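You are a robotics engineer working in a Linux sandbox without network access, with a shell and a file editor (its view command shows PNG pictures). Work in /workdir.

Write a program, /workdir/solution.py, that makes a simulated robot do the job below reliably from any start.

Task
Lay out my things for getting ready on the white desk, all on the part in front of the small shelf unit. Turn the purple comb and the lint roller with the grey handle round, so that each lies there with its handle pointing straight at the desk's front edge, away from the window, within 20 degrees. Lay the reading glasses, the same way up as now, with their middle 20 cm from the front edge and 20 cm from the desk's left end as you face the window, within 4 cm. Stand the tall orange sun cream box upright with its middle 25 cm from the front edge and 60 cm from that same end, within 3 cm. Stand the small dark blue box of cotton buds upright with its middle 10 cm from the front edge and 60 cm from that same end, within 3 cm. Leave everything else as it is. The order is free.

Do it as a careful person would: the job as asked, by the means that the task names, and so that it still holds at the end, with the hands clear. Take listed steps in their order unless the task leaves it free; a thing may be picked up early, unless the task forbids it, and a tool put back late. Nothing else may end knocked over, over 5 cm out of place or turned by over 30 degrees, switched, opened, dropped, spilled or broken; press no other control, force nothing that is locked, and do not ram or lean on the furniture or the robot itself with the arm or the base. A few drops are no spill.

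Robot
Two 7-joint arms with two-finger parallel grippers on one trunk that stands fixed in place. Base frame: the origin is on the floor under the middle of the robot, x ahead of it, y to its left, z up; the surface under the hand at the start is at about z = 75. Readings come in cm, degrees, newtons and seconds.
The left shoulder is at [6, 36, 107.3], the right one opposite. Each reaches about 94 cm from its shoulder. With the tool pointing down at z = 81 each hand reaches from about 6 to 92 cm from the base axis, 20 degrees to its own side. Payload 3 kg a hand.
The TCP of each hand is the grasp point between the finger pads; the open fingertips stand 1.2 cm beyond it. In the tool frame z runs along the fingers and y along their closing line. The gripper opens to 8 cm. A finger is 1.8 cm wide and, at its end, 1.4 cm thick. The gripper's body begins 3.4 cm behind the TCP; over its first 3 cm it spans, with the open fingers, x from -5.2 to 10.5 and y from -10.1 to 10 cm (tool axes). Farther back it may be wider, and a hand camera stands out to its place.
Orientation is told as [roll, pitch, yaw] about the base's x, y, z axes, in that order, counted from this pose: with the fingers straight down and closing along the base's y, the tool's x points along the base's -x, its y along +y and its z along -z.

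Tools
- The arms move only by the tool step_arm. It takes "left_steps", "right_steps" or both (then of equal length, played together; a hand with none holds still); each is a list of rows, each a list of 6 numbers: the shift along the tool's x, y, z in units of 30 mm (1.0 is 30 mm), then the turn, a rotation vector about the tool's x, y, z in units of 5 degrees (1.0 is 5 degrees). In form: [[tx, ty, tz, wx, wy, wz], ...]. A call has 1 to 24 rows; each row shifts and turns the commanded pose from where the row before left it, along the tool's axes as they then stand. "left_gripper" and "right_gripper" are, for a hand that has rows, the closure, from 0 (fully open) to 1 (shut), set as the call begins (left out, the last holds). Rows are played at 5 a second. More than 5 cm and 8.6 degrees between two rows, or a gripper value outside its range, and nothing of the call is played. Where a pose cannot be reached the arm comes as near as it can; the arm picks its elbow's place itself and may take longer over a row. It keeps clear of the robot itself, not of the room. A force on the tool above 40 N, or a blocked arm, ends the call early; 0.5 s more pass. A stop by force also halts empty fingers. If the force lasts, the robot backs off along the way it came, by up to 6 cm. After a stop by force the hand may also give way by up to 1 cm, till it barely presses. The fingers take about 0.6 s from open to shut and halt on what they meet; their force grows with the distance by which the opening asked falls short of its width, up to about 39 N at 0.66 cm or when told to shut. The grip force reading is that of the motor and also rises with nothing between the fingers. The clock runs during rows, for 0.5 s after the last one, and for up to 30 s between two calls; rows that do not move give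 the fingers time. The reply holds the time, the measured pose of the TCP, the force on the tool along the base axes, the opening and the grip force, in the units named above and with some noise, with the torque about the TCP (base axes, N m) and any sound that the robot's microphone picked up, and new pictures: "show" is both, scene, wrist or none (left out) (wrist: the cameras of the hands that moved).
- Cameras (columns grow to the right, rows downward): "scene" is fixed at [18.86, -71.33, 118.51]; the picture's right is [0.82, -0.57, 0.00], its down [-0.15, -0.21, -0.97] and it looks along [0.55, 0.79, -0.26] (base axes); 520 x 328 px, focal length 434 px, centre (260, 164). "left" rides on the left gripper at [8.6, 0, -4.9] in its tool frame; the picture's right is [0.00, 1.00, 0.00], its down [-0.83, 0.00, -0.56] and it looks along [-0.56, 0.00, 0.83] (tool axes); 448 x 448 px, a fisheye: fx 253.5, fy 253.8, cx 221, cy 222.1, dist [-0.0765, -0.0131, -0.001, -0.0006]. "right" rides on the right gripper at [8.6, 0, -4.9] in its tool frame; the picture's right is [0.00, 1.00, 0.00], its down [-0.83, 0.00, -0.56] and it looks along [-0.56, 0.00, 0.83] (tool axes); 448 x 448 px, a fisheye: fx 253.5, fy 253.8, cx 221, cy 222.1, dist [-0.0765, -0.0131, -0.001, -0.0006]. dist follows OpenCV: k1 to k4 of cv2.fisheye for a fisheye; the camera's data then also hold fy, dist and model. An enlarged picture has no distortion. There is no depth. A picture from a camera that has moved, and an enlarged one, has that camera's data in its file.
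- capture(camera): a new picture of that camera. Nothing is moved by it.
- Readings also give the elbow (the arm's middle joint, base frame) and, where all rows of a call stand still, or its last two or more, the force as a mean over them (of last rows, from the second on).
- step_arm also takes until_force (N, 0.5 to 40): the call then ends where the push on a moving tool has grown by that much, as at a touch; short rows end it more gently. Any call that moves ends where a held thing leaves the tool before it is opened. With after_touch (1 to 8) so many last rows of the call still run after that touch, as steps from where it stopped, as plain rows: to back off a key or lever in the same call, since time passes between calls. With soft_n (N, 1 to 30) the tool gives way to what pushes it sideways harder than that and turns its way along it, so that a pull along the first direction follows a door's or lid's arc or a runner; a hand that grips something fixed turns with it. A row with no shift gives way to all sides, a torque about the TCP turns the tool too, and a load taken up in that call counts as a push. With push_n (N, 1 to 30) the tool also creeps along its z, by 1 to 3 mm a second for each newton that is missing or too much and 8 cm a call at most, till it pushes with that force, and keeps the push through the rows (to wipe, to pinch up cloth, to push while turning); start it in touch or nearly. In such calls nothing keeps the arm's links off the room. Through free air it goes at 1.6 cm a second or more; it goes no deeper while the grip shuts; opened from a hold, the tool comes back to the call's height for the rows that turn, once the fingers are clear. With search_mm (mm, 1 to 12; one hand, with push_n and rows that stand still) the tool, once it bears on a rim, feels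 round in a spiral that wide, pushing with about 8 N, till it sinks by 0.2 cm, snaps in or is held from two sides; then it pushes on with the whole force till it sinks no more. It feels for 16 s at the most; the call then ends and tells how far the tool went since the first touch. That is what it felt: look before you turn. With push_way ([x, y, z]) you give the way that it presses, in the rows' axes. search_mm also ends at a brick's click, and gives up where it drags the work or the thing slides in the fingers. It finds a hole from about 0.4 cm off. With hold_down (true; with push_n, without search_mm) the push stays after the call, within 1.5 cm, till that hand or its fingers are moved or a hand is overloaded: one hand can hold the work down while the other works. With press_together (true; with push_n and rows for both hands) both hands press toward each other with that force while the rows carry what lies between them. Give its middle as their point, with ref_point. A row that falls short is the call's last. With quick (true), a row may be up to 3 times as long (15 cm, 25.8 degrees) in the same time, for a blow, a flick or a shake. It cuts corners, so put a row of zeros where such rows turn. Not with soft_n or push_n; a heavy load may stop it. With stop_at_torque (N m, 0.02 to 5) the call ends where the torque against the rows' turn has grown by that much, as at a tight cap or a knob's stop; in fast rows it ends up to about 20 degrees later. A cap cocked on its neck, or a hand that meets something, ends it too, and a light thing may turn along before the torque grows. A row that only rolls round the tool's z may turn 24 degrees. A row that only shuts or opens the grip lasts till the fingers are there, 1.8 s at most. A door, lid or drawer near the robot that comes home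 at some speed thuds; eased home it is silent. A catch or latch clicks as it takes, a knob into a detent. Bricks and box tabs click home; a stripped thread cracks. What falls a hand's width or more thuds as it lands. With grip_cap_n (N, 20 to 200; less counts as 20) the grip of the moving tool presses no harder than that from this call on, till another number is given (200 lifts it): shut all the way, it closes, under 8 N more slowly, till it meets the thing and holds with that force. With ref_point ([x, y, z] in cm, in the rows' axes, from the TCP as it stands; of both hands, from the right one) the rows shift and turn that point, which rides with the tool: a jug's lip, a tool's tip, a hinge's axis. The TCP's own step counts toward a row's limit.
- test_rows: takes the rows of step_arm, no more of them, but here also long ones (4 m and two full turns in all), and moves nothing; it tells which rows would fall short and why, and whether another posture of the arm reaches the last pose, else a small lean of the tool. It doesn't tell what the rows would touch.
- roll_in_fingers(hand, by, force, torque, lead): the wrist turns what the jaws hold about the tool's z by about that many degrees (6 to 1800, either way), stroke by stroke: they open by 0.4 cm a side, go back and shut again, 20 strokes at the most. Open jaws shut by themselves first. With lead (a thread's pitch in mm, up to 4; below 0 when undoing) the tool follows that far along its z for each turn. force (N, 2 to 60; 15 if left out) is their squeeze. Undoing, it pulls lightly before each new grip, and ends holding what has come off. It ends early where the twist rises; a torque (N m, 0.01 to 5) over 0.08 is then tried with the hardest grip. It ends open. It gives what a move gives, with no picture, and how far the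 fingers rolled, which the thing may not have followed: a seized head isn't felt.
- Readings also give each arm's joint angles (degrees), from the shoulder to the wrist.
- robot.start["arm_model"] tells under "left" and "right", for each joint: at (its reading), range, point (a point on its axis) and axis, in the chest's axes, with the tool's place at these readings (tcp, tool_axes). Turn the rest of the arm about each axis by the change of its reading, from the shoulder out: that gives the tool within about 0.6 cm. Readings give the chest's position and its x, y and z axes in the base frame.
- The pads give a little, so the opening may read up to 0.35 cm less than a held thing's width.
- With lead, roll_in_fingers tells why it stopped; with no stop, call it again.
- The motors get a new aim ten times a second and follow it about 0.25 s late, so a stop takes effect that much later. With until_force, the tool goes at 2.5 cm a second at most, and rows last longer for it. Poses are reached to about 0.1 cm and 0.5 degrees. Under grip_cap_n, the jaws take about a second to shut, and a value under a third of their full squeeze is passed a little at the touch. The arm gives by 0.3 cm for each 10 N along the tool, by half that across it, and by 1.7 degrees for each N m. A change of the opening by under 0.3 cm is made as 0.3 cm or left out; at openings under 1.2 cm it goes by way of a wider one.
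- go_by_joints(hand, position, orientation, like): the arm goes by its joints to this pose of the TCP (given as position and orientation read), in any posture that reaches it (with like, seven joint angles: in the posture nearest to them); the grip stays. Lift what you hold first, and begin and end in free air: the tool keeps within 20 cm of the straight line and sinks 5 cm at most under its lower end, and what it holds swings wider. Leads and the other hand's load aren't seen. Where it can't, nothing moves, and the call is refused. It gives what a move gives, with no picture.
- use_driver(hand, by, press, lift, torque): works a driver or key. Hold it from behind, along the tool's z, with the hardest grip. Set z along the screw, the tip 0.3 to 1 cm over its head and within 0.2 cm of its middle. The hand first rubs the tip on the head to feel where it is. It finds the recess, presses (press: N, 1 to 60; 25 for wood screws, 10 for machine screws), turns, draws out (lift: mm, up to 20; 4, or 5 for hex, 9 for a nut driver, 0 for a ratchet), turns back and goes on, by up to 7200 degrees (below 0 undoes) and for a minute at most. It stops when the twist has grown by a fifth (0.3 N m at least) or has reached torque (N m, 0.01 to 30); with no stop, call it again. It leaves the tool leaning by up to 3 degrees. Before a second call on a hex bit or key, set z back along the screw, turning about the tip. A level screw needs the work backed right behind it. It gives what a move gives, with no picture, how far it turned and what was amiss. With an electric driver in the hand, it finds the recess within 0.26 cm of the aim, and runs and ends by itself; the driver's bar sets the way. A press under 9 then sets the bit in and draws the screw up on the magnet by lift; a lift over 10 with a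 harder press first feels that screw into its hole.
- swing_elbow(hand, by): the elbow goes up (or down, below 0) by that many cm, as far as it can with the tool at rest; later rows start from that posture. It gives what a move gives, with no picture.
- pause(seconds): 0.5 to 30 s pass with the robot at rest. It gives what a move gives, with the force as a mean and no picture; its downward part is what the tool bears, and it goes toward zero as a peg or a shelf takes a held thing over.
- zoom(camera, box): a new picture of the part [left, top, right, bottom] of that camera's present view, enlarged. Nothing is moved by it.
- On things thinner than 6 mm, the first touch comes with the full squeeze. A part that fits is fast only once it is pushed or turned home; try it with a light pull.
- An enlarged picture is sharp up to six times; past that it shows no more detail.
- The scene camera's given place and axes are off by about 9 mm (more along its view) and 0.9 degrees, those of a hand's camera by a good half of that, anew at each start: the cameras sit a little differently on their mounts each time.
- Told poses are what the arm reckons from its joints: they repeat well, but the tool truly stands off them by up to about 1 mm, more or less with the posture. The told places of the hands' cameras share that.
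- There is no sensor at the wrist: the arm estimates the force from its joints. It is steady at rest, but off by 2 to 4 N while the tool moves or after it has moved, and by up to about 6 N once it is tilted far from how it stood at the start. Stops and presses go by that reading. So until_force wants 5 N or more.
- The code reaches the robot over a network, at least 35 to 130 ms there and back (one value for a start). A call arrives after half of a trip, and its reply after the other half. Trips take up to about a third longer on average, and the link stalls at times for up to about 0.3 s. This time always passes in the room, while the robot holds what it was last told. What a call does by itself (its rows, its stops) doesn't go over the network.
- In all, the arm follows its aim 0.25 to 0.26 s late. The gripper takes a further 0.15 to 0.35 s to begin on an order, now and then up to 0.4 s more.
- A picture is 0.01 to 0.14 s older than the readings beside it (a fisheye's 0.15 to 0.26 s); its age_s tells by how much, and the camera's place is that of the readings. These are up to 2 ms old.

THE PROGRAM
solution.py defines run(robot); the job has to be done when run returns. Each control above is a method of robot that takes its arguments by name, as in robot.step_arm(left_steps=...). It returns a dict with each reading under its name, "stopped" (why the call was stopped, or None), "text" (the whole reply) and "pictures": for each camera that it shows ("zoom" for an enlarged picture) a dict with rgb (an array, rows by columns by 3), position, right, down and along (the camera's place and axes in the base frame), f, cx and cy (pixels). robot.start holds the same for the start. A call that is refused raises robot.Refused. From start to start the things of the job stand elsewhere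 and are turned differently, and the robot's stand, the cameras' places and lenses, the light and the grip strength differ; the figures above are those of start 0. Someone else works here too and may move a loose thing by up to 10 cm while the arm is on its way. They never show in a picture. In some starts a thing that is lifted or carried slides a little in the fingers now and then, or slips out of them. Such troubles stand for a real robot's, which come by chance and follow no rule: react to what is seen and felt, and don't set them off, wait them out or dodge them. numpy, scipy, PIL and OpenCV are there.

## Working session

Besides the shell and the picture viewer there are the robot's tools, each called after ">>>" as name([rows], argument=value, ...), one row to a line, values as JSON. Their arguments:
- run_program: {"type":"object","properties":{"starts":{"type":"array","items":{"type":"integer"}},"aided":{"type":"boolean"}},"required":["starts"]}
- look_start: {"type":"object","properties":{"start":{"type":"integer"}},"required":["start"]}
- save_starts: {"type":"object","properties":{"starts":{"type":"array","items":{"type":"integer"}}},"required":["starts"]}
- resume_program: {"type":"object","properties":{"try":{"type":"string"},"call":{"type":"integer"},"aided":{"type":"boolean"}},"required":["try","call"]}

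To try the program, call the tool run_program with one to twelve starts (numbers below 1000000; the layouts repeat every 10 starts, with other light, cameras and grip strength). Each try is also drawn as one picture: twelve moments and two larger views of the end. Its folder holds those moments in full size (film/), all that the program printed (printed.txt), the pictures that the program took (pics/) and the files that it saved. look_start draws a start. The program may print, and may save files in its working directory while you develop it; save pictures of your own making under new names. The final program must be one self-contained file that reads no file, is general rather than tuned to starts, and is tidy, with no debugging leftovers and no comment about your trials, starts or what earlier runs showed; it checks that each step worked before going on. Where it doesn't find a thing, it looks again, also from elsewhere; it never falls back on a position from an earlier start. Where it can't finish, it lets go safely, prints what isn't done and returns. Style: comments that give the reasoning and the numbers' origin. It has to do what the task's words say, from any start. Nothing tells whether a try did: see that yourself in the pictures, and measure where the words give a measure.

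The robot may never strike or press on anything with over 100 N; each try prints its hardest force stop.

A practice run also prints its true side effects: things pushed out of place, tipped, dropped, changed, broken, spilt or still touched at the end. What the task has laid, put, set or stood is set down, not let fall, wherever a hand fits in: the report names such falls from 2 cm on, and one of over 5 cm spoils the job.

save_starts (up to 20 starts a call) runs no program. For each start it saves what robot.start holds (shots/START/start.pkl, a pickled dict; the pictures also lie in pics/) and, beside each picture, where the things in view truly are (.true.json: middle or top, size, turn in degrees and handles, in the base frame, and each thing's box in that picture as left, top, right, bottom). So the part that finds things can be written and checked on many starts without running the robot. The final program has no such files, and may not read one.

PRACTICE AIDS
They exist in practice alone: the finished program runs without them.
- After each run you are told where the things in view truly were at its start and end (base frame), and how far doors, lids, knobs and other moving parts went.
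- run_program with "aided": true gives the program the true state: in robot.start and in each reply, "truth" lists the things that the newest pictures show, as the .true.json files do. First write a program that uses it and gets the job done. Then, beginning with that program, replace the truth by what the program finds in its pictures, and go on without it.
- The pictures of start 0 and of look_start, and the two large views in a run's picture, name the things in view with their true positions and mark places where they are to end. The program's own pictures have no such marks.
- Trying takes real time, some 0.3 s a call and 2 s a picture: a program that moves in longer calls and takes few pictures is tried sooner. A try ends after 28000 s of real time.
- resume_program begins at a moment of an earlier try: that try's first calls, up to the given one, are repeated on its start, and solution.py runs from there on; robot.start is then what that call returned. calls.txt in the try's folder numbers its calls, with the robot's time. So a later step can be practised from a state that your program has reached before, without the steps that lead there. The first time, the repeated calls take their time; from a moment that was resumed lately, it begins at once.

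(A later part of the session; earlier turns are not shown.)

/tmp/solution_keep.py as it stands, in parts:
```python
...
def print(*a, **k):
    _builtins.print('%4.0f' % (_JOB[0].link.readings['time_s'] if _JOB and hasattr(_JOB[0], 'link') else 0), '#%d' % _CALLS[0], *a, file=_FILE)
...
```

View /workdir/runs/027_start95/film.png

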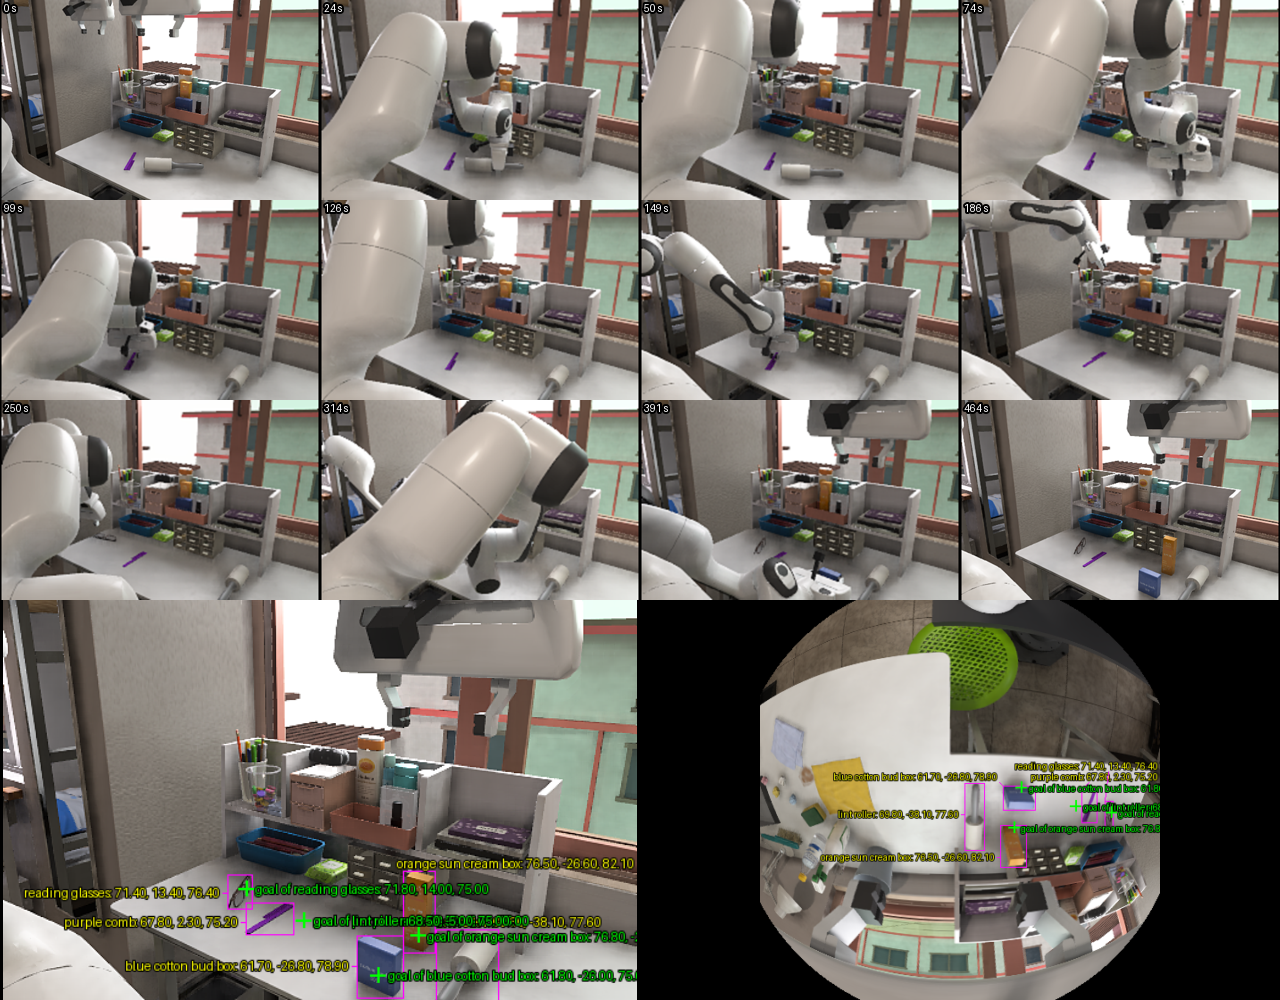

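```bash
cd /workdir; cat > dev/measure.py <<'E'
import numpy as np
def check(name, desk, comb, roller, glasses, orange, blue):
    X0,Y0,yaw=desk; az=np.radians(yaw+90); a=np.array([np.cos(az),np.sin(az)]); r=np.array([a[1],-a[0]])
    uv=lambda p:np.array([(np.array(p[:2])-(X0,Y0))@a+16.7,(np.array(p[:2])-(X0,Y0))@r+39])
    w=lambda x:(x+180)%360-180
    ca,ra=w(comb[3]-yaw-90-180),w(roller[3]-yaw-90)
    e=[np.linalg.norm(uv(p)-g) for p,g in((glasses,(20,20)),(orange,(25,60)),(blue,(10,60)))]
    ok=abs(ca)<20 and abs(ra)<20 and e[0]<4 and e[1]<3 and e[2]<3 and abs(glasses[2]-76.4)<.15 and abs(orange[2]-82.1)<.15 and abs(blue[2]-78.9)<.15
    print(name,'OK' if ok else 'FAILED','comb',uv(comb).round(1),ca,'roller',uv(roller).round(1),ra,'errors',np.round(e,1))
E
python3 - <<'E'
import sys; sys.path.insert(0,'dev')
from measure import check
check(91,(52,52,-45),(45.9,57.3,75.2,-135),(75.9,30.3,77.6,43),(40.7,67.9,76.4),(72.2,42.7,82.1),(61.7,32,78.9))
check(92,(68.5,0,-90),(67.6,7.5,75.2,-180),(69.4,-32.9,77.6,0),(71.8,18.5,76.4),(76.7,-21.3,82.1),(61.5,-21.4,78.9))
check(93,(63.5,0,-90),(63,8.1,75.2,-180),(64.3,-32.3,77.6,0),(67.3,19.1,76.4),(71.8,-20.8,82.1),(56.8,-21,78.9))
check(94,(68.5,5,-90),(67.2,12.8,75.2,-179),(69.2,-27.7,77.6,0),(71.2,24.1,76.4),(76.5,-16.1,82.1),(61.5,-16.4,78.9))
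check(95,(68.5,-5,-90),(67.8,2.3,75.2,-180),(69.8,-38.1,77.6,1),(71.4,13.4,76.4),(76.5,-26.6,82.1),(61.7,-26.8,78.9))
check(96,(68.5,-5,-90),(67.7,3.3,75.2,-179),(69.7,-37,77.6,1),(71.8,14.2,76.4),(76.8,-25.4,82.1),(61.6,-25.8,78.9))
check(97,(63.5,0,-90),(63.5,7.6,75.2,180),(64.9,-32.8,77.6,0),(67.1,18.7,76.4),(72.2,-21,82.1),(57.3,-21.6,78.9))
check(98,(63.5,0,-90),(62.9,7.9,75.2,-179),(64.5,-32.4,77.6,0),(66.3,19,76.4),(71.6,-20.9,82.1),(56.8,-21.1,78.9))
check(99,(63.5,-5,-90),(63.1,3,75.2,-180),(64.6,-37.3,77.6,1),(66.6,14.3,76.4),(71.9,-25.8,82.1),(57.3,-26,78.9))
check(100,(68.5,5,-90),(68,12.8,75.2,-180),(69.8,-27.6,77.6,0),(71.9,24,76.4),(76.9,-16.1,82.1),(62.1,-16.3,78.9))
E
cat runs/027_start95/calls.txt | cut -c1-170 | sed -n 100,215p
```

```text
91 OK comb [16.1 30.9] 0 roller [18.3 71.2] -2 errors [0.2 0.6 0.6]
92 OK comb [15.8 31.5] 0 roller [17.6 71.9] 0 errors [0.5 0.3 0.5]
93 OK comb [16.2 30.9] 0 roller [17.5 71.3] 0 errors [0.5 0.2 0. ]
94 OK comb [15.4 31.2] 1 roller [17.4 71.7] 0 errors [0.6 0.3 0.5]
95 OK comb [16.  31.7] 0 roller [18.  72.1] 1 errors [0.7 0.7 0.8]
96 OK comb [15.9 30.7] 1 roller [17.9 71. ] 1 errors [0.2 0.6 0.3]
97 OK comb [16.7 31.4] 0 roller [18.1 71.8] 0 errors [0.4 0.4 0.8]
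98 OK comb [16.1 31.1] 1 roller [17.7 71.4] 0 errors [0.5 0.2 0.1]
99 OK comb [16.3 31. ] 0 roller [17.8 71.3] 1 errors [0.4 0.2 0.5]
100 OK comb [16.2 31.2] 0 roller [18.  71.6] 0 errors [0.1 0.1 0.4]
100 157.7 s go_by_joints
101 158.6 s step_arm
102 160.2 s step_arm
103 163.3 s step_arm
104 164.7 s step_arm
105 166.0 s step_arm
106 167.4 s step_arm
107 168.6 s pause
108 168.7 s capture
109 170.6 s go_by_joints
110 172.4 s go_by_joints
111 174.4 s go_by_joints
112 176.5 s go_by_joints
113 177.6 s pause
114 177.8 s capture
115 180.2 s pause
116 180.4 s capture
117 181.9 s step_arm
118 183.8 s go_by_joints
119 185.8 s go_by_joints
120 186.9 s pause
121 187.1 s capture
122 189.2 s step_arm
123 191.7 s step_arm
124 194.3 s step_arm
125 196.2 s step_arm
126 198.1 s step_arm
127 199.8 s pause
128 202.4 s step_arm
129 205.5 s step_arm
130 207.1 s step_arm
131 209.8 s go_by_joints
132 212.6 s go_by_joints
133 213.8 s pause
134 213.9 s capture
135 215.1 s pause
136 215.2 s capture
137 216.5 s pause
138 216.6 s zoom
139 217.8 s pause
140 217.9 s capture
141 221.2 s pause
142 221.3 s zoom
143 224.3 s go_by_joints
144 225.4 s pause
145 225.6 s zoom
146 250.0 s step_arm
147 252.8 s go_by_joints
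148 254.9 s go_by_joints
149 257.0 s go_by_joints
150 258.9 s go_by_joints
151 260.1 s pause
152 260.2 s capture
153 264.6 s step_arm
154 267.2 s step_arm
155 269.7 s step_arm
156 272.6 s step_arm
157 273.6 s step_arm
158 276.4 s step_arm
159 277.6 s pause
160 277.7 s capture
161 280.9 s step_arm
162 283.5 s go_by_joints
163 284.8 s go_by_joints
164 286.0 s pause
165 286.1 s capture
166 290.8 s step_arm
167 293.2 s step_arm
168 295.7 s step_arm
169 297.5 s step_arm
170 298.6 s go_by_joints
171 300.2 s go_by_joints
172 301.9 s go_by_joints
173 303.1 s go_by_joints
174 305.1 s step_arm
175 307.5 s go_by_joints
176 309.8 s go_by_joints
177 314.3 s step_arm
178 316.9 s step_arm
179 318.2 s step_arm
180 320.6 s step_arm
181 322.7 s go_by_joints
182 324.8 s go_by_joints
183 326.7 s step_arm
184 328.6 s go_by_joints
185 330.5 s go_by_joints
186 331.9 s go_by_joints
187 333.1 s go_by_joints
188 333.9 s step_arm
189 335.6 s step_arm
190 338.8 s step_arm
191 340.0 s step_arm
192 341.2 s step_arm
193 342.6 s step_arm
194 343.8 s pause
195 343.9 s capture
196 346.8 s go_by_joints
197 349.1 s go_by_joints
198 351.8 s go_by_joints
199 353.8 s go_by_joints
200 354.9 s pause
201 355.1 s capture
202 356.7 s pause
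203 356.9 s zoom
204 359.0 s step_arm
205 360.8 s go_by_joints
206 362.8 s go_by_joints
207 364.0 s pause
208 364.1 s capture
209 365.9 s step_arm
210 367.1 s pause
211 367.2 s capture
212 368.1 s step_arm
213 369.4 s step_arm
214 370.6 s step_arm
215 371.6 s step_arm
```

```bash
cd /workdir; for s in 91 96 100; do echo == $s; head -32 runs/027_start$s/calls.txt | awk '{printf "%s:%s:%s ", $1,$2,$4}'; echo; ls runs/027_start$s/pics | grep png | head -12 | tr '\n' ' '; echo; done
python3 - <<'E'
from PIL import Image, ImageDraw
import glob,os
rows=[]
for s in (91,96,100):
    fs=[f for f in sorted(glob.glob(f'/workdir/runs/027_start{s}/pics/*.png')) if not os.path.basename(f).startswith('000')][:5]
    rows.append(fs)
W=250
im=Image.new('RGB',(5*W,3*W))
for r,fs in enumerate(rows):
    for c,f in enumerate(fs):
        p=Image.open(f).convert('RGB').resize((W,W)); ImageDraw.Draw(p).text((2,2),os.path.basename(f),fill=(255,255,0)); im.paste(p,(c*W,r*W))
im.save('/workdir/view/m27.png')
E
```

```text
== 91
1:4.4:go_by_joints 2:6.3:go_by_joints 3:7.3:pause 4:7.4:capture 5:11.8:step_arm 6:13.7:go_by_joints 7:14.7:pause 8:14.8:capture 9:17.3:step_arm 10:18.3:pause 11:18.4:capture 12:20.8:step_arm 13:23.1:step_arm 14:24.7:step_arm 15:26.0:step_arm 16:29.4:step_arm 17:30.4:pause 18:30.5:capture 19:33.7:go_by_joints 20:35.7:go_by_joints 21:37.8:go_by_joints 22:38.8:pause 23:38.9:capture 24:41.4:step_arm 25:42.5:pause 26:42.5:capture 27:44.8:step_arm 28:47.4:step_arm 29:49.1:step_arm 30:50.8:step_arm 31:53.1:go_by_joints 32:55.3:go_by_joints 
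000_left.png 000_right.png 000_scene.png 005_left.png 010_left.png 014_left.png 023_left.png 029_left.png 033_left.png 052_left.png 058_zoom.png 062_left.png 
== 96
1:2.9:go_by_joints 2:5.3:go_by_joints 3:6.3:pause 4:6.3:capture 5:10.7:step_arm 6:12.6:go_by_joints 7:13.6:pause 8:13.7:capture 9:16.2:step_arm 10:17.2:pause 11:17.3:capture 12:19.6:step_arm 13:21.9:step_arm 14:25.1:step_arm 15:26.1:pause 16:26.2:capture 17:29.5:go_by_joints 18:31.6:go_by_joints 19:33.6:go_by_joints 20:34.7:pause 21:34.7:capture 22:38.0:step_arm 23:39.0:pause 24:39.1:capture 25:42.1:step_arm 26:44.7:step_arm 27:46.5:step_arm 28:48.3:step_arm 29:50.6:go_by_joints 30:52.8:go_by_joints 31:54.5:go_by_joints 32:55.2:step_arm 
000_left.png 000_right.png 000_scene.png 005_right.png 010_right.png 014_right.png 020_right.png 027_right.png 030_right.png 049_right.png 054_right.png 058_right.png 
== 100
1:4.0:go_by_joints 2:6.2:go_by_joints 3:7.3:pause 4:7.4:capture 5:11.5:step_arm 6:14.0:go_by_joints 7:15.8:go_by_joints 8:18.5:go_by_joints 9:20.5:go_by_joints 10:21.6:pause 11:21.6:capture 12:24.9:step_arm 13:25.9:pause 14:26.0:capture 15:27.9:step_arm 16:30.2:go_by_joints 17:32.4:go_by_joints 18:34.5:go_by_joints 19:35.5:pause 20:35.6:capture 21:39.0:step_arm 22:40.0:pause 23:40.1:capture 24:42.4:step_arm 25:45.0:step_arm 26:46.8:step_arm 27:48.6:step_arm 28:50.9:go_by_joints 29:52.2:go_by_joints 30:53.0:step_arm 31:54.5:step_arm 32:57.4:step_arm 
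000_left.png 000_right.png 000_scene.png 005_left.png 014_right.png 018_right.png 026_right.png 029_right.png 047_right.png 053_left.png 057_left.png 077_left.png 
```

View /workdir/view/m27.png

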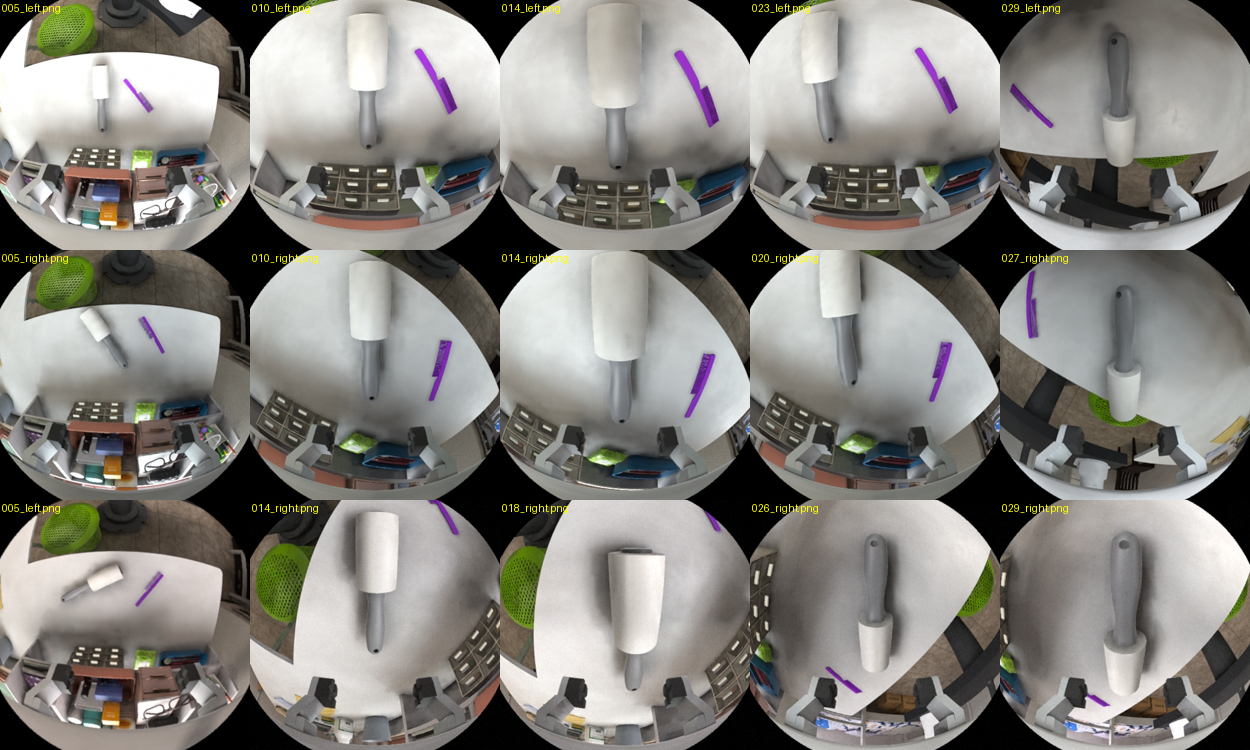

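>>> run_program(starts=[201,202,203,204,205,206,207,208,209,210], aided=false)

```text
start 201: the program ran to its end; ended at 216 s after 157 calls; force stops 0; side effects: none; picture: runs/028_start201/film.png
truly, at the start (base frame, cm): purple comb middle [45.8, 54.4, 75.2], turned -96.0 degrees; window desk top top [52.0, 52.0, 75.0], turned -45.0 degrees; lint roller middle [55.2, 46.7, 77.6], turned -135.0 degrees; reading glasses middle [56.5, 71.1, 103.9], turned -15.0 degrees; orange sun cream box middle [70.0, 66.1, 97.5], turned -45.0 degrees; blue cotton bud box middle [68.4, 63.3, 94.3], turned -45.0 degrees; white compact middle [59.9, 70.8, 102.1], turned -38.0 degrees
truly, at the end (base frame, cm): purple comb middle [46.1, 57.8, 75.2], turned -134.0 degrees; window desk top top [52.0, 52.0, 75.0], turned -45.0 degrees; lint roller middle [75.8, 30.2, 77.6], turned 46.0 degrees; reading glasses middle [40.8, 68.1, 76.4], turned 45.0 degrees; orange sun cream box middle [72.7, 43.5, 82.1], turned -45.0 degrees; blue cotton bud box middle [62.2, 32.8, 78.9], turned -50.0 degrees; white compact middle [59.9, 70.8, 102.1], turned -38.0 degrees; lip balm middle [58.4, 71.2, 96.7], turned -37.0 degrees; upper pink drawer middle [60.1, 72.9, 96.8], slid to 0.0 (shut 0.0, open 9.0)
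truly, parts that move: brown hair clip jaw turns from 0 (shut) to 55 (open) degrees: -0 at the start, -0 to -0 on the way, -0 at the end; upper pink drawer slides from 0 (shut) to 90 (open) mm: 0 at the start, 0 to 0 on the way, 0 at the end; black hair clip jaw turns from 0 (shut) to 55 (open) degrees: -0 at the start, -0 to -0 on the way, -0 at the end; black hair clip jaw turns from 0 (shut) to 55 (open) degrees: -0 at the start, -0 to -0 on the way, -0 at the end; black hair clip jaw turns from 0 (shut) to 55 (open) degrees: -0 at the start, -0 to -0 on the way, -0 at the end; middle right organiser drawer slides from 0 (shut) to 85 (open) mm: 0 at the start, 0 to 0 on the way, 0 at the end; top right organiser drawer slides from 0 (shut) to 85 (open) mm: 0 at the start, 0 to 0 on the way, 0 at the end; bottom right organiser drawer slides from 0 (shut) to 85 (open) mm: 0 at the start, 0 to 0 on the way, 0 at the end
All five things are laid out.

start 202: the program ran to its end; ended at 288 s after 198 calls; force stops 0; side effects: none; picture: runs/028_start202/film.png
truly, at the start (base frame, cm): purple comb middle [70.4, 6.5, 75.2], turned -22.0 degrees; window desk top top [68.5, 0.0, 75.0], turned -90.0 degrees; lint roller middle [67.7, -3.4, 77.6], turned -163.0 degrees; reading glasses middle [85.2, 10.3, 103.9], turned -60.0 degrees; orange sun cream box middle [91.3, -2.7, 97.5], turned -90.0 degrees; blue cotton bud box middle [88.2, -3.6, 94.3], turned -90.0 degrees; white compact middle [87.4, 7.7, 102.1], turned -83.0 degrees; green game counter middle [86.2, 27.2, 95.0], turned -128.0 degrees; purple game counter middle [86.7, 25.3, 94.3], turned -77.0 degrees; upper pink drawer middle [89.0, 9.0, 96.8], slid to 0.0 (shut 0.0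, open 9.0)
truly, at the end (base frame, cm): purple comb middle [67.8, 7.5, 75.2], turned 180.0 degrees; window desk top top [68.5, 0.0, 75.0], turned -90.0 degrees; lint roller middle [69.1, -33.0, 77.6], turned 0.0 degrees; reading glasses middle [71.9, 18.4, 76.4], turned -44.0 degrees; orange sun cream box middle [76.5, -21.5, 82.1], turned -90.0 degrees; blue cotton bud box middle [61.6, -21.6, 78.9], turned -95.0 degrees
truly, parts that move: upper pink drawer slides from 0 (shut) to 90 (open) mm: 0 at the start, 0 to 0 on the way, 0 at the end; brown hair clip jaw turns from 0 (shut) to 55 (open) degrees: -0 at the start, -0 to -0 on the way, -0 at the end; black hair clip jaw turns from 0 (shut) to 55 (open) degrees: -0 at the start, -0 to -0 on the way, -0 at the end; black hair clip jaw turns from 0 (shut) to 55 (open) degrees: -0 at the start, -0 to -0 on the way, -0 at the end; lower pink drawer slides from 0 (shut) to 90 (open) mm: 0 at the start, 0 to 0 on the way, 0 at the end; top left organiser drawer slides from 0 (shut) to 85 (open) mm: 0 at the start, 0 to 0 on the way, 0 at the end; middle left organiser drawer slides from 0 (shut) to 85 (open) mm: 0 at the start, 0 to 0 on the way, 0 at the end; bottom left organiser drawer slides from 0 (shut) to 85 (open) mm: 0 at the start, 0 to 0 on the way, 0 at the end
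blue box of cotton buds: the left hand fell short by 0.3 cm (stopped in row 10 (left hand): the held thing left the tool; the commanded pose is now the measured one)
All five things are laid out.

start 203: the program ran to its end; ended at 304 s after 211 calls; force stops 0; side effects: none; picture: runs/028_start203/film.png
truly, at the start (base frame, cm): purple comb middle [57.9, 9.0, 75.2], turned -85.0 degrees; window desk top top [63.5, 0.0, 75.0], turned -90.0 degrees; lint roller middle [57.3, -9.7, 77.6], turned 28.0 degrees; reading glasses middle [80.2, 10.3, 103.9], turned -60.0 degrees; orange sun cream box middle [86.2, -2.7, 97.5], turned -90.0 degrees; blue cotton bud box middle [83.1, -3.6, 94.3], turned -90.0 degrees; white compact middle [82.5, 7.7, 102.1], turned -83.0 degrees; green game counter middle [81.2, 27.2, 95.0], turned -128.0 degrees; purple game counter middle [81.7, 25.3, 94.3], turned -77.0 degrees; pink game counter middle [83.2, 24.0, 94.9], turned -82.0 degrees; upper pink drawer middle [84.1, 9.0, 96.8], slid to 0.0 (shut 0.0, open 9.0); clear plastic cup middle [83.3, 25.8, 95.0], turned -90.0 degrees; nail polish cap middle [83.7, -10.3, 96.6], turned -90.0 degrees; pink game counter middle [83.0, 24.2, 93.2], turned -82.0 degrees; yellow game counter middle [83.5, 27.7, 94.6], turned -82.0 degrees; yellow game counter middle [82.3, 24.8, 91.9], turned -89.0 degrees
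truly, at the end (base frame, cm): purple comb middle [62.7, 7.9, 75.2], turned 180.0 degrees; window desk top top [63.5, 0.0, 75.0], turned -90.0 degrees; lint roller middle [64.2, -32.5, 77.6], turned 1.0 degrees; reading glasses middle [66.7, 19.1, 76.4], turned -24.0 degrees; orange sun cream box middle [71.3, -21.0, 82.1], turned -90.0 degrees; blue cotton bud box middle [56.3, -21.1, 78.9], turned -95.0 degrees
truly, parts that move: upper pink drawer slides from 0 (shut) to 90 (open) mm: 0 at the start, 0 to 0 on the way, 0 at the end; black hair clip jaw turns from 0 (shut) to 55 (open) degrees: -0 at the start, -0 to -0 on the way, -0 at the end; brown hair clip jaw turns from 0 (shut) to 55 (open) degrees: -0 at the start, -0 to -0 on the way, -0 at the end; black hair clip jaw turns from 0 (shut) to 55 (open) degrees: -0 at the start, -0 to -0 on the way, -0 at the end; black hair clip jaw turns from 0 (shut) to 55 (open) degrees: -0 at the start, -0 to -0 on the way, -0 at the end; top centre organiser drawer slides from 0 (shut) to 85 (open) mm: 0 at the start, 0 to 0 on the way, 0 at the end; lower pink drawer slides from 0 (shut) to 90 (open) mm: 0 at the start, 0 to 0 on the way, 0 at the end; brown binder clip jaw turns from 0 (shut) to 35 (open) degrees: -0 at the start, -0 to -0 on the way, -0 at the end
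lint roller: it is not where it was
lint roller: the fingers have missed it
All five things are laid out.

start 204: the program ran to its end; ended at 252 s after 168 calls; force stops 0; side effects: none; picture: runs/028_start204/film.png
truly, at the start (base frame, cm): purple comb middle [65.0, 13.0, 75.2], turned 0.0 degrees; window desk top top [68.5, 5.0, 75.0], turned -90.0 degrees; lint roller middle [60.6, 2.4, 77.6], turned -145.0 degrees; reading glasses middle [85.2, 15.3, 103.9], turned -60.0 degrees; orange sun cream box middle [91.3, 2.3, 97.5], turned -90.0 degrees; blue cotton bud box middle [88.2, 1.4, 94.3], turned -90.0 degrees; white compact middle [87.4, 12.7, 102.1], turned -83.0 degrees; green game counter middle [86.2, 32.2, 95.0], turned -128.0 degrees; purple game counter middle [86.7, 30.3, 94.3], turned -77.0 degrees; pink game counter middle [88.2, 29.0, 94.9], turned -82.0 degrees; clear plastic cup middle [88.3, 30.9, 95.0], turned -90.0 degrees; yellow game counter middle [88.4, 32.7, 94.6], turned -82.0 degrees; pink game counter middle [88.0, 29.2, 93.2], turned -82.0 degrees; blue ballpoint pen middle [89.8, 36.6, 97.4], turned -90.0 degrees; yellow game counter middle [87.3, 29.8, 91.9], turned -89.0 degrees; orange pencil middle [90.2, 39.7, 99.5], turned -90.0 degrees
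truly, at the end (base frame, cm): purple comb middle [68.2, 12.2, 75.2], turned -180.0 degrees; window desk top top [68.5, 5.0, 75.0], turned -90.0 degrees; lint roller middle [69.4, -28.3, 77.6], turned 0.0 degrees; reading glasses middle [71.8, 23.6, 76.4], turned -43.0 degrees; orange sun cream box middle [76.8, -16.9, 82.1], turned -90.0 degrees; blue cotton bud box middle [61.7, -17.0, 78.9], turned -95.0 degrees
truly, parts that move: brown hair clip jaw turns from 0 (shut) to 55 (open) degrees: -0 at the start, -0 to -0 on the way, -0 at the end; upper pink drawer slides from 0 (shut) to 90 (open) mm: 0 at the start, 0 to 0 on the way, 0 at the end; black hair clip jaw turns from 0 (shut) to 55 (open) degrees: -0 at the start, -0 to -0 on the way, -0 at the end; black hair clip jaw turns from 0 (shut) to 55 (open) degrees: -0 at the start, -0 to -0 on the way, -0 at the end; lower pink drawer slides from 0 (shut) to 90 (open) mm: 0 at the start, 0 to 0 on the way, 0 at the end; brown binder clip jaw turns from 0 (shut) to 35 (open) degrees: -0 at the start, -0 to -0 on the way, -0 at the end; middle right organiser drawer slides from 0 (shut) to 85 (open) mm: 0 at the start, 0 to 0 on the way, 0 at the end; top right organiser drawer slides from 0 (shut) to 85 (open) mm: 0 at the start, 0 to 0 on the way, 0 at the end
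All five things are laid out.

start 205: the program ran to its end; ended at 231 s after 162 calls; force stops 0; side effects: none; picture: runs/028_start205/film.png
truly, at the start (base frame, cm): purple comb middle [66.0, 2.1, 75.2], turned 25.0 degrees; window desk top top [68.5, -5.0, 75.0], turned -90.0 degrees; lint roller middle [69.7, -15.7, 77.6], turned 122.0 degrees; reading glasses middle [85.2, 5.3, 103.9], turned -60.0 degrees; orange sun cream box middle [91.2, -7.7, 97.5], turned -90.0 degrees; blue cotton bud box middle [88.1, -8.6, 94.3], turned -90.0 degrees; white compact middle [87.4, 2.7, 102.1], turned -83.0 degrees; nail polish cap middle [88.7, -15.3, 96.6], turned -90.0 degrees; purple game counter middle [86.7, 20.3, 94.3], turned -77.0 degrees; pink game counter middle [88.2, 18.9, 94.9], turned -82.0 degrees; black hair clip jaw middle [86.2, -14.9, 91.7], turned to -0.0 degrees (shut 0.0, open 55.0); clear plastic cup middle [88.3, 20.8, 95.0], turned -90.0 degrees; orange pencil middle [90.2, 29.7, 99.5], turned -90.0 degrees; blue ballpoint pen middle [89.8, 26.6, 97.4], turned -90.0 degrees; pink game counter middle [89.8, 19.7, 95.2], turned -88.0 degrees; pink game counter middle [88.0, 19.2, 93.2], turned -82.0 degrees
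truly, at the end (base frame, cm): purple comb middle [67.5, 2.7, 75.2], turned -179.0 degrees; window desk top top [68.5, -5.0, 75.0], turned -90.0 degrees; lint roller middle [69.6, -37.7, 77.6], turned 1.0 degrees; reading glasses middle [71.6, 13.8, 76.4], turned -42.0 degrees; orange sun cream box middle [76.6, -26.1, 82.1], turned -89.0 degrees; blue cotton bud box middle [61.9, -26.4, 78.9], turned -93.0 degrees
truly, parts that move: black hair clip jaw turns from 0 (shut) to 55 (open) degrees: -0 at the start, -0 to -0 on the way, -0 at the end; black hair clip jaw turns from 0 (shut) to 55 (open) degrees: -0 at the start, -0 to -0 on the way, -0 at the end; black hair clip jaw turns from 0 (shut) to 55 (open) degrees: -0 at the start, -0 to -0 on the way, -0 at the end; brown hair clip jaw turns from 0 (shut) to 55 (open) degrees: -0 at the start, -0 to -0 on the way, -0 at the end; upper pink drawer slides from 0 (shut) to 90 (open) mm: 0 at the start, 0 to 0 on the way, 0 at the end; brown binder clip jaw turns from 0 (shut) to 35 (open) degrees: -0 at the start, -0 to -0 on the way, -0 at the end; middle right organiser drawer slides from 0 (shut) to 85 (open) mm: 0 at the start, 0 to 0 on the way, 0 at the end; top right organiser drawer slides from 0 (shut) to 85 (open) mm: 0 at the start, 0 to 0 on the way, 0 at the end
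All five things are laid out.

start 206: the program ran to its end; ended at 245 s after 163 calls; force stops 0; side effects: none; picture: runs/028_start206/film.png
truly, at the start (base frame, cm): purple comb middle [62.0, 4.8, 75.2], turned 32.0 degrees; window desk top top [68.5, -5.0, 75.0], turned -90.0 degrees; lint roller middle [62.8, -9.8, 77.6], turned -147.0 degrees; reading glasses middle [85.2, 5.3, 103.9], turned -60.0 degrees; orange sun cream box middle [91.2, -7.7, 97.5], turned -90.0 degrees; blue cotton bud box middle [88.1, -8.6, 94.3], turned -90.0 degrees
truly, at the end (base frame, cm): purple comb middle [67.9, 2.6, 75.2], turned -179.0 degrees; window desk top top [68.5, -5.0, 75.0], turned -90.0 degrees; lint roller middle [69.5, -37.9, 77.6], turned 0.0 degrees; reading glasses middle [71.8, 13.6, 76.4], turned -43.0 degrees; orange sun cream box middle [76.7, -26.5, 82.1], turned -89.0 degrees; blue cotton bud box middle [61.7, -26.5, 78.9], turned -94.0 degrees
truly, parts that move: upper pink drawer slides from 0 (shut) to 90 (open) mm: 0 at the start, 0 to 0 on the way, 0 at the end; brown hair clip jaw turns from 0 (shut) to 55 (open) degrees: -0 at the start, -0 to -0 on the way, -0 at the end; black hair clip jaw turns from 0 (shut) to 55 (open) degrees: -0 at the start, -0 to -0 on the way, -0 at the end; black hair clip jaw turns from 0 (shut) to 55 (open) degrees: -0 at the start, -0 to -0 on the way, -0 at the end; lower pink drawer slides from 0 (shut) to 90 (open) mm: 0 at the start, 0 to 0 on the way, 0 at the end; top left organiser drawer slides from 0 (shut) to 85 (open) mm: 0 at the start, 0 to 0 on the way, 0 at the end; top centre organiser drawer slides from 0 (shut) to 85 (open) mm: 0 at the start, 0 to 0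 on the way, 0 at the end; middle left organiser drawer slides from 0 (shut) to 85 (open) mm: 0 at the start, 0 to 0 on the way, 0 at the end
All five things are laid out.

start 207: the program ran to its end; ended at 229 s after 161 calls; force stops 0; side effects: none; picture: runs/028_start207/film.png
truly, at the start (base frame, cm): purple comb middle [60.0, 8.0, 75.2], turned 0.0 degrees; window desk top top [63.5, 0.0, 75.0], turned -90.0 degrees; lint roller middle [63.3, -3.7, 77.6], turned -48.0 degrees; reading glasses middle [80.2, 10.3, 103.9], turned -60.0 degrees; orange sun cream box middle [86.3, -2.7, 97.5], turned -90.0 degrees; blue cotton bud box middle [83.2, -3.6, 94.3], turned -90.0 degrees; white compact middle [82.4, 7.7, 102.1], turned -83.0 degrees; nail polish cap middle [83.7, -10.3, 96.6], turned -90.0 degrees; black hair clip jaw middle [81.2, -9.9, 91.7], turned to -0.0 degrees (shut 0.0, open 55.0); white deodorant cap middle [90.9, -13.6, 101.4], turned -90.0 degrees; dark nail polish middle [83.7, -10.3, 93.2], turned -90.0 degrees; teal powder cap middle [91.1, -8.4, 103.3], turned -90.0 degrees; upper pink drawer middle [84.0, 9.0, 96.8], slid to 0.0 (shut 0.0, open 9.0); clear hair pin case middle [86.4, -9.2, 95.3], turned -90.0 degrees; black hair clip jaw middle [81.0, -4.8, 91.7], turned to -0.0 degrees (shut 0.0, open 55.0); green game counter middle [81.2, 27.2, 95.0], turned -128.0 degrees
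truly, at the end (base frame, cm): purple comb middle [63.3, 7.7, 75.2], turned 180.0 degrees; window desk top top [63.5, 0.0, 75.0], turned -90.0 degrees; lint roller middle [64.3, -32.8, 77.6], turned 1.0 degrees; reading glasses middle [67.4, 18.7, 76.4], turned -23.0 degrees; orange sun cream box middle [72.0, -21.0, 82.1], turned -90.0 degrees; blue cotton bud box middle [56.9, -21.4, 78.9], turned -94.0 degrees
truly, parts that move: black hair clip jaw turns from 0 (shut) to 55 (open) degrees: -0 at the start, -0 to -0 on the way, -0 at the end; upper pink drawer slides from 0 (shut) to 90 (open) mm: 0 at the start, 0 to 0 on the way, 0 at the end; black hair clip jaw turns from 0 (shut) to 55 (open) degrees: -0 at the start, -0 to -0 on the way, -0 at the end; brown hair clip jaw turns from 0 (shut) to 55 (open) degrees: -0 at the start, -0 to -0 on the way, -0 at the end; lower pink drawer slides from 0 (shut) to 90 (open) mm: 0 at the start, 0 to 0 on the way, 0 at the end; top left organiser drawer slides from 0 (shut) to 85 (open) mm: 0 at the start, 0 to 0 on the way, 0 at the end; middle left organiser drawer slides from 0 (shut) to 85 (open) mm: 0 at the start, 0 to 0 on the way, 0 at the end; bottom left organiser drawer slides from 0 (shut) to 85 (open) mm: 0 at the start, 0 to 0 on the way, 0 at the end
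All five things are laid out.

start 208: the program ran to its end; ended at 254 s after 177 calls; force stops 0; side effects: none; picture: runs/028_start208/film.png
truly, at the start (base frame, cm): purple comb middle [55.5, 10.1, 75.2], turned 154.0 degrees; window desk top top [63.5, 0.0, 75.0], turned -90.0 degrees; lint roller middle [62.0, -6.0, 77.6], turned -180.0 degrees; reading glasses middle [80.2, 10.3, 103.9], turned -60.0 degrees; orange sun cream box middle [86.3, -2.7, 97.5], turned -90.0 degrees; blue cotton bud box middle [83.2, -3.6, 94.3], turned -90.0 degrees; green game counter middle [81.2, 27.2, 95.0], turned -128.0 degrees; orange pencil middle [85.2, 34.7, 99.5], turned -90.0 degrees; purple game counter middle [81.7, 25.3, 94.3], turned -77.0 degrees; white compact middle [82.4, 7.7, 102.1], turned -83.0 degrees; blue ballpoint pen middle [84.8, 31.6, 97.4], turned -90.0 degrees; pink game counter middle [83.2, 24.0, 94.9], turned -82.0 degrees; clear plastic cup middle [83.3, 25.9, 95.0], turned -90.0 degrees; black ballpoint pen middle [84.7, 33.0, 96.8], turned -90.0 degrees; yellow game counter middle [81.7, 26.0, 93.0], turned -88.0 degrees; yellow game counter middle [83.4, 27.7, 94.6], turned -82.0 degrees
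truly, at the end (base frame, cm): purple comb middle [63.1, 8.0, 75.2], turned -179.0 degrees; window desk top top [63.5, 0.0, 75.0], turned -90.0 degrees; lint roller middle [64.7, -32.5, 77.6], turned 0.0 degrees; reading glasses middle [67.0, 19.1, 76.4], turned -23.0 degrees; orange sun cream box middle [72.1, -21.1, 82.1], turned -90.0 degrees; blue cotton bud box middle [56.9, -21.2, 78.9], turned -95.0 degrees
truly, parts that move: black hair clip jaw turns from 0 (shut) to 55 (open) degrees: -0 at the start, -0 to -0 on the way, -0 at the end; brown hair clip jaw turns from 0 (shut) to 55 (open) degrees: -0 at the start, -0 to -0 on the way, -0 at the end; upper pink drawer slides from 0 (shut) to 90 (open) mm: 0 at the start, 0 to 0 on the way, 0 at the end; black hair clip jaw turns from 0 (shut) to 55 (open) degrees: -0 at the start, -0 to -0 on the way, -0 at the end; black hair clip jaw turns from 0 (shut) to 55 (open) degrees: -0 at the start, -0 to -0 on the way, -0 at the end; brown binder clip jaw turns from 0 (shut) to 35 (open) degrees: -0 at the start, -0 to -0 on the way, -0 at the end; middle right organiser drawer slides from 0 (shut) to 85 (open) mm: 0 at the start, 0 to 0 on the way, 0 at the end; top right organiser drawer slides from 0 (shut) to 85 (open) mm: 0 at the start, 0 to 0 on the way, 0 at the end
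purple comb: the fingers have missed it
All five things are laid out.

start 209: the program ran to its end; ended at 320 s after 207 calls; force stops 0; side effects: none; picture: runs/028_start209/film.png
truly, at the start (base frame, cm): purple comb middle [62.2, 2.0, 75.2], turned 58.0 degrees; window desk top top [63.5, -5.0, 75.0], turned -90.0 degrees; lint roller middle [63.7, -12.4, 77.6], turned -176.0 degrees; reading glasses middle [80.2, 5.3, 103.9], turned -60.0 degrees; orange sun cream box middle [86.3, -7.7, 97.5], turned -90.0 degrees; blue cotton bud box middle [83.2, -8.6, 94.3], turned -90.0 degrees; white compact middle [82.4, 2.7, 102.1], turned -83.0 degrees; green game counter middle [81.2, 22.2, 95.0], turned -128.0 degrees; purple game counter middle [81.7, 20.3, 94.3], turned -77.0 degrees; pink game counter middle [83.2, 19.0, 94.9], turned -82.0 degrees; clear plastic cup middle [83.3, 20.9, 95.0], turned -90.0 degrees; upper pink drawer middle [84.0, 4.0, 96.8], slid to 0.0 (shut 0.0, open 9.0); blue ballpoint pen middle [84.8, 26.6, 97.4], turned -90.0 degrees
truly, at the end (base frame, cm): purple comb middle [63.0, 3.1, 75.2], turned -180.0 degrees; window desk top top [63.5, -5.0, 75.0], turned -90.0 degrees; lint roller middle [64.5, -37.4, 77.6], turned 0.0 degrees; reading glasses middle [66.5, 14.5, 76.4], turned -24.0 degrees; orange sun cream box middle [71.7, -25.8, 82.1], turned -90.0 degrees; blue cotton bud box middle [56.7, -26.0, 78.9], turned -94.0 degrees
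truly, parts that move: upper pink drawer slides from 0 (shut) to 90 (open) mm: 0 at the start, 0 to 0 on the way, 0 at the end; brown hair clip jaw turns from 0 (shut) to 55 (open) degrees: -0 at the start, -0 to -0 on the way, -0 at the end; black hair clip jaw turns from 0 (shut) to 55 (open) degrees: -0 at the start, -0 to -0 on the way, -0 at the end; black hair clip jaw turns from 0 (shut) to 55 (open) degrees: -0 at the start, -0 to -0 on the way, -0 at the end; black binder clip jaw turns from 0 (shut) to 35 (open) degrees: -0 at the start, -0 to -0 on the way, -0 at the end; top centre organiser drawer slides from 0 (shut) to 85 (open) mm: 0 at the start, 0 to 0 on the way, 0 at the end; middle centre organiser drawer slides from 0 (shut) to 85 (open) mm: 0 at the start, 0 to 0 on the way, 0 at the end; bottom left organiser drawer slides from 0 (shut) to 85 (open) mm: 0 at the start, 0 to 0 on the way, 0 at the end
lint roller: the fingers have missed it
purple comb: the right hand fell short by 0.5 cm (stopped in row 5 (right hand): the held thing left the tool; the commanded pose is now the measured one)
All five things are laid out.

start 210: the program ran to its end; ended at 244 s after 166 calls; force stops 0; side effects: none; picture: runs/028_start210/film.png
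truly, at the start (base frame, cm): purple comb middle [63.9, 12.5, 75.2], turned -36.0 degrees; window desk top top [68.5, 5.0, 75.0], turned -90.0 degrees; lint roller middle [62.8, -6.5, 77.6], turned 115.0 degrees; reading glasses middle [85.2, 15.3, 103.9], turned -60.0 degrees; orange sun cream box middle [91.3, 2.3, 97.5], turned -90.0 degrees; blue cotton bud box middle [88.2, 1.4, 94.3], turned -90.0 degrees; white compact middle [87.5, 12.7, 102.1], turned -83.0 degrees
truly, at the end (base frame, cm): purple comb middle [68.0, 12.7, 75.2], turned -180.0 degrees; window desk top top [68.5, 5.0, 75.0], turned -90.0 degrees; lint roller middle [69.4, -27.7, 77.6], turned 0.0 degrees; reading glasses middle [71.4, 24.3, 76.4], turned -42.0 degrees; orange sun cream box middle [76.9, -16.4, 82.1], turned -89.0 degrees; blue cotton bud box middle [61.9, -16.4, 78.9], turned -95.0 degrees
truly, parts that move: upper pink drawer slides from 0 (shut) to 90 (open) mm: 0 at the start, 0 to 0 on the way, 0 at the end; black hair clip jaw turns from 0 (shut) to 55 (open) degrees: -0 at the start, -0 to -0 on the way, -0 at the end; brown hair clip jaw turns from 0 (shut) to 55 (open) degrees: -0 at the start, -0 to -0 on the way, -0 at the end; black hair clip jaw turns from 0 (shut) to 55 (open) degrees: -0 at the start, -0 to -0 on the way, -0 at the end; black hair clip jaw turns from 0 (shut) to 55 (open) degrees: -0 at the start, -0 to -0 on the way, -0 at the end; brown binder clip jaw turns from 0 (shut) to 35 (open) degrees: -0 at the start, -0 to -0 on the way, -0 at the end; black binder clip jaw turns from 0 (shut) to 35 (open) degrees: -0 at the start, -0 to -0 on the way, -0 at the end; middle right organiser drawer slides from 0 (shut) to 85 (open) mm: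 0 at the start, 0 to 0 on the way, 0 at the end
All five things are laid out.
```

```bash
cd /workdir; python3 - <<'E'
import sys; sys.path.insert(0,'dev')
from measure import check
check(201,(52,52,-45),(46.1,57.8,75.2,-134),(75.8,30.2,77.6,46),(40.8,68.1,76.4),(72.7,43.5,82.1),(62.2,32.8,78.9))
check(202,(68.5,0,-90),(67.8,7.5,75.2,180),(69.1,-33,77.6,0),(71.9,18.4,76.4),(76.5,-21.5,82.1),(61.6,-21.6,78.9))
check(203,(63.5,0,-90),(62.7,7.9,75.2,180),(64.2,-32.5,77.6,1),(66.7,19.1,76.4),(71.3,-21,82.1),(56.3,-21.1,78.9))
check(204,(68.5,5,-90),(68.2,12.2,75.2,-180),(69.4,-28.3,77.6,0),(71.8,23.6,76.4),(76.8,-16.9,82.1),(61.7,-17,78.9))
check(205,(68.5,-5,-90),(67.5,2.7,75.2,-179),(69.6,-37.7,77.6,1),(71.6,13.8,76.4),(76.6,-26.1,82.1),(61.9,-26.4,78.9))
check(206,(68.5,-5,-90),(67.9,2.6,75.2,-179),(69.5,-37.9,77.6,0),(71.8,13.6,76.4),(76.7,-26.5,82.1),(61.7,-26.5,78.9))
check(207,(63.5,0,-90),(63.3,7.7,75.2,180),(64.3,-32.8,77.6,1),(67.4,18.7,76.4),(72,-21,82.1),(56.9,-21.4,78.9))
check(208,(63.5,0,-90),(63.1,8,75.2,-179),(64.7,-32.5,77.6,0),(67,19.1,76.4),(72.1,-21.1,82.1),(56.9,-21.2,78.9))
check(209,(63.5,-5,-90),(63,3.1,75.2,-180),(64.5,-37.4,77.6,0),(66.5,14.5,76.4),(71.7,-25.8,82.1),(56.7,-26,78.9))
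check(210,(68.5,5,-90),(68,12.7,75.2,-180),(69.4,-27.7,77.6,0),(71.4,24.3,76.4),(76.9,-16.4,82.1),(61.9,-16.4,78.9))
E
cmp solution.py runs/028_start210/solution.py && echo same file
python3 - <<'E'
from PIL import Image, ImageDraw
import glob
# the last moment of each try in which something slipped, enlarged on the desk
fs=[sorted(glob.glob(f'/workdir/runs/{r}/film/11_*.png'))[0] for r in ('027_start95','027_start98','028_start202','028_start209')]
ims=[Image.open(f).convert('RGB') for f in fs]; print([i.size for i in ims])
w,h=ims[0].size
im=Image.new('RGB',(2*w,2*h))
for k,(f,p) in enumerate(zip(fs,ims)):
    ImageDraw.Draw(p).text((4,h-14),f.split('/')[3],fill=(255,0,0)); im.paste(p,(k%2*w,k//2*h))
im.save('/workdir/view/m28.png')
E
```

```text
201 OK comb [16.6 30.7] 1 roller [18.1 71.2] 1 errors [0.3 0.5 0.4]
202 OK comb [16.  31.5] 0 roller [17.3 72. ] 0 errors [0.6 0.6 0.6]
203 OK comb [15.9 31.1] 0 roller [17.4 71.5] 1 errors [0.1 0.5 0.5]
204 OK comb [16.4 31.8] 0 roller [17.6 72.3] 0 errors [0.4 0.9 1. ]
205 OK comb [15.7 31.3] 1 roller [17.8 71.7] 1 errors [0.3 0.2 0.4]
206 OK comb [16.1 31.4] 1 roller [17.7 71.9] 0 errors [0.4 0.5 0.5]
207 OK comb [16.5 31.3] 0 roller [17.5 71.8] 1 errors [0.7 0.2 0.4]
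208 OK comb [16.3 31. ] 1 roller [17.9 71.5] 0 errors [0.2 0.3 0.2]
209 OK comb [16.2 30.9] 0 roller [17.7 71.4] 0 errors [0.6 0.2 0.1]
210 OK comb [16.2 31.3] 0 roller [17.6 71.7] 0 errors [0.5 0.4 0.4]
same file
[(640, 400), (640, 400), (640, 400), (640, 400)]
```

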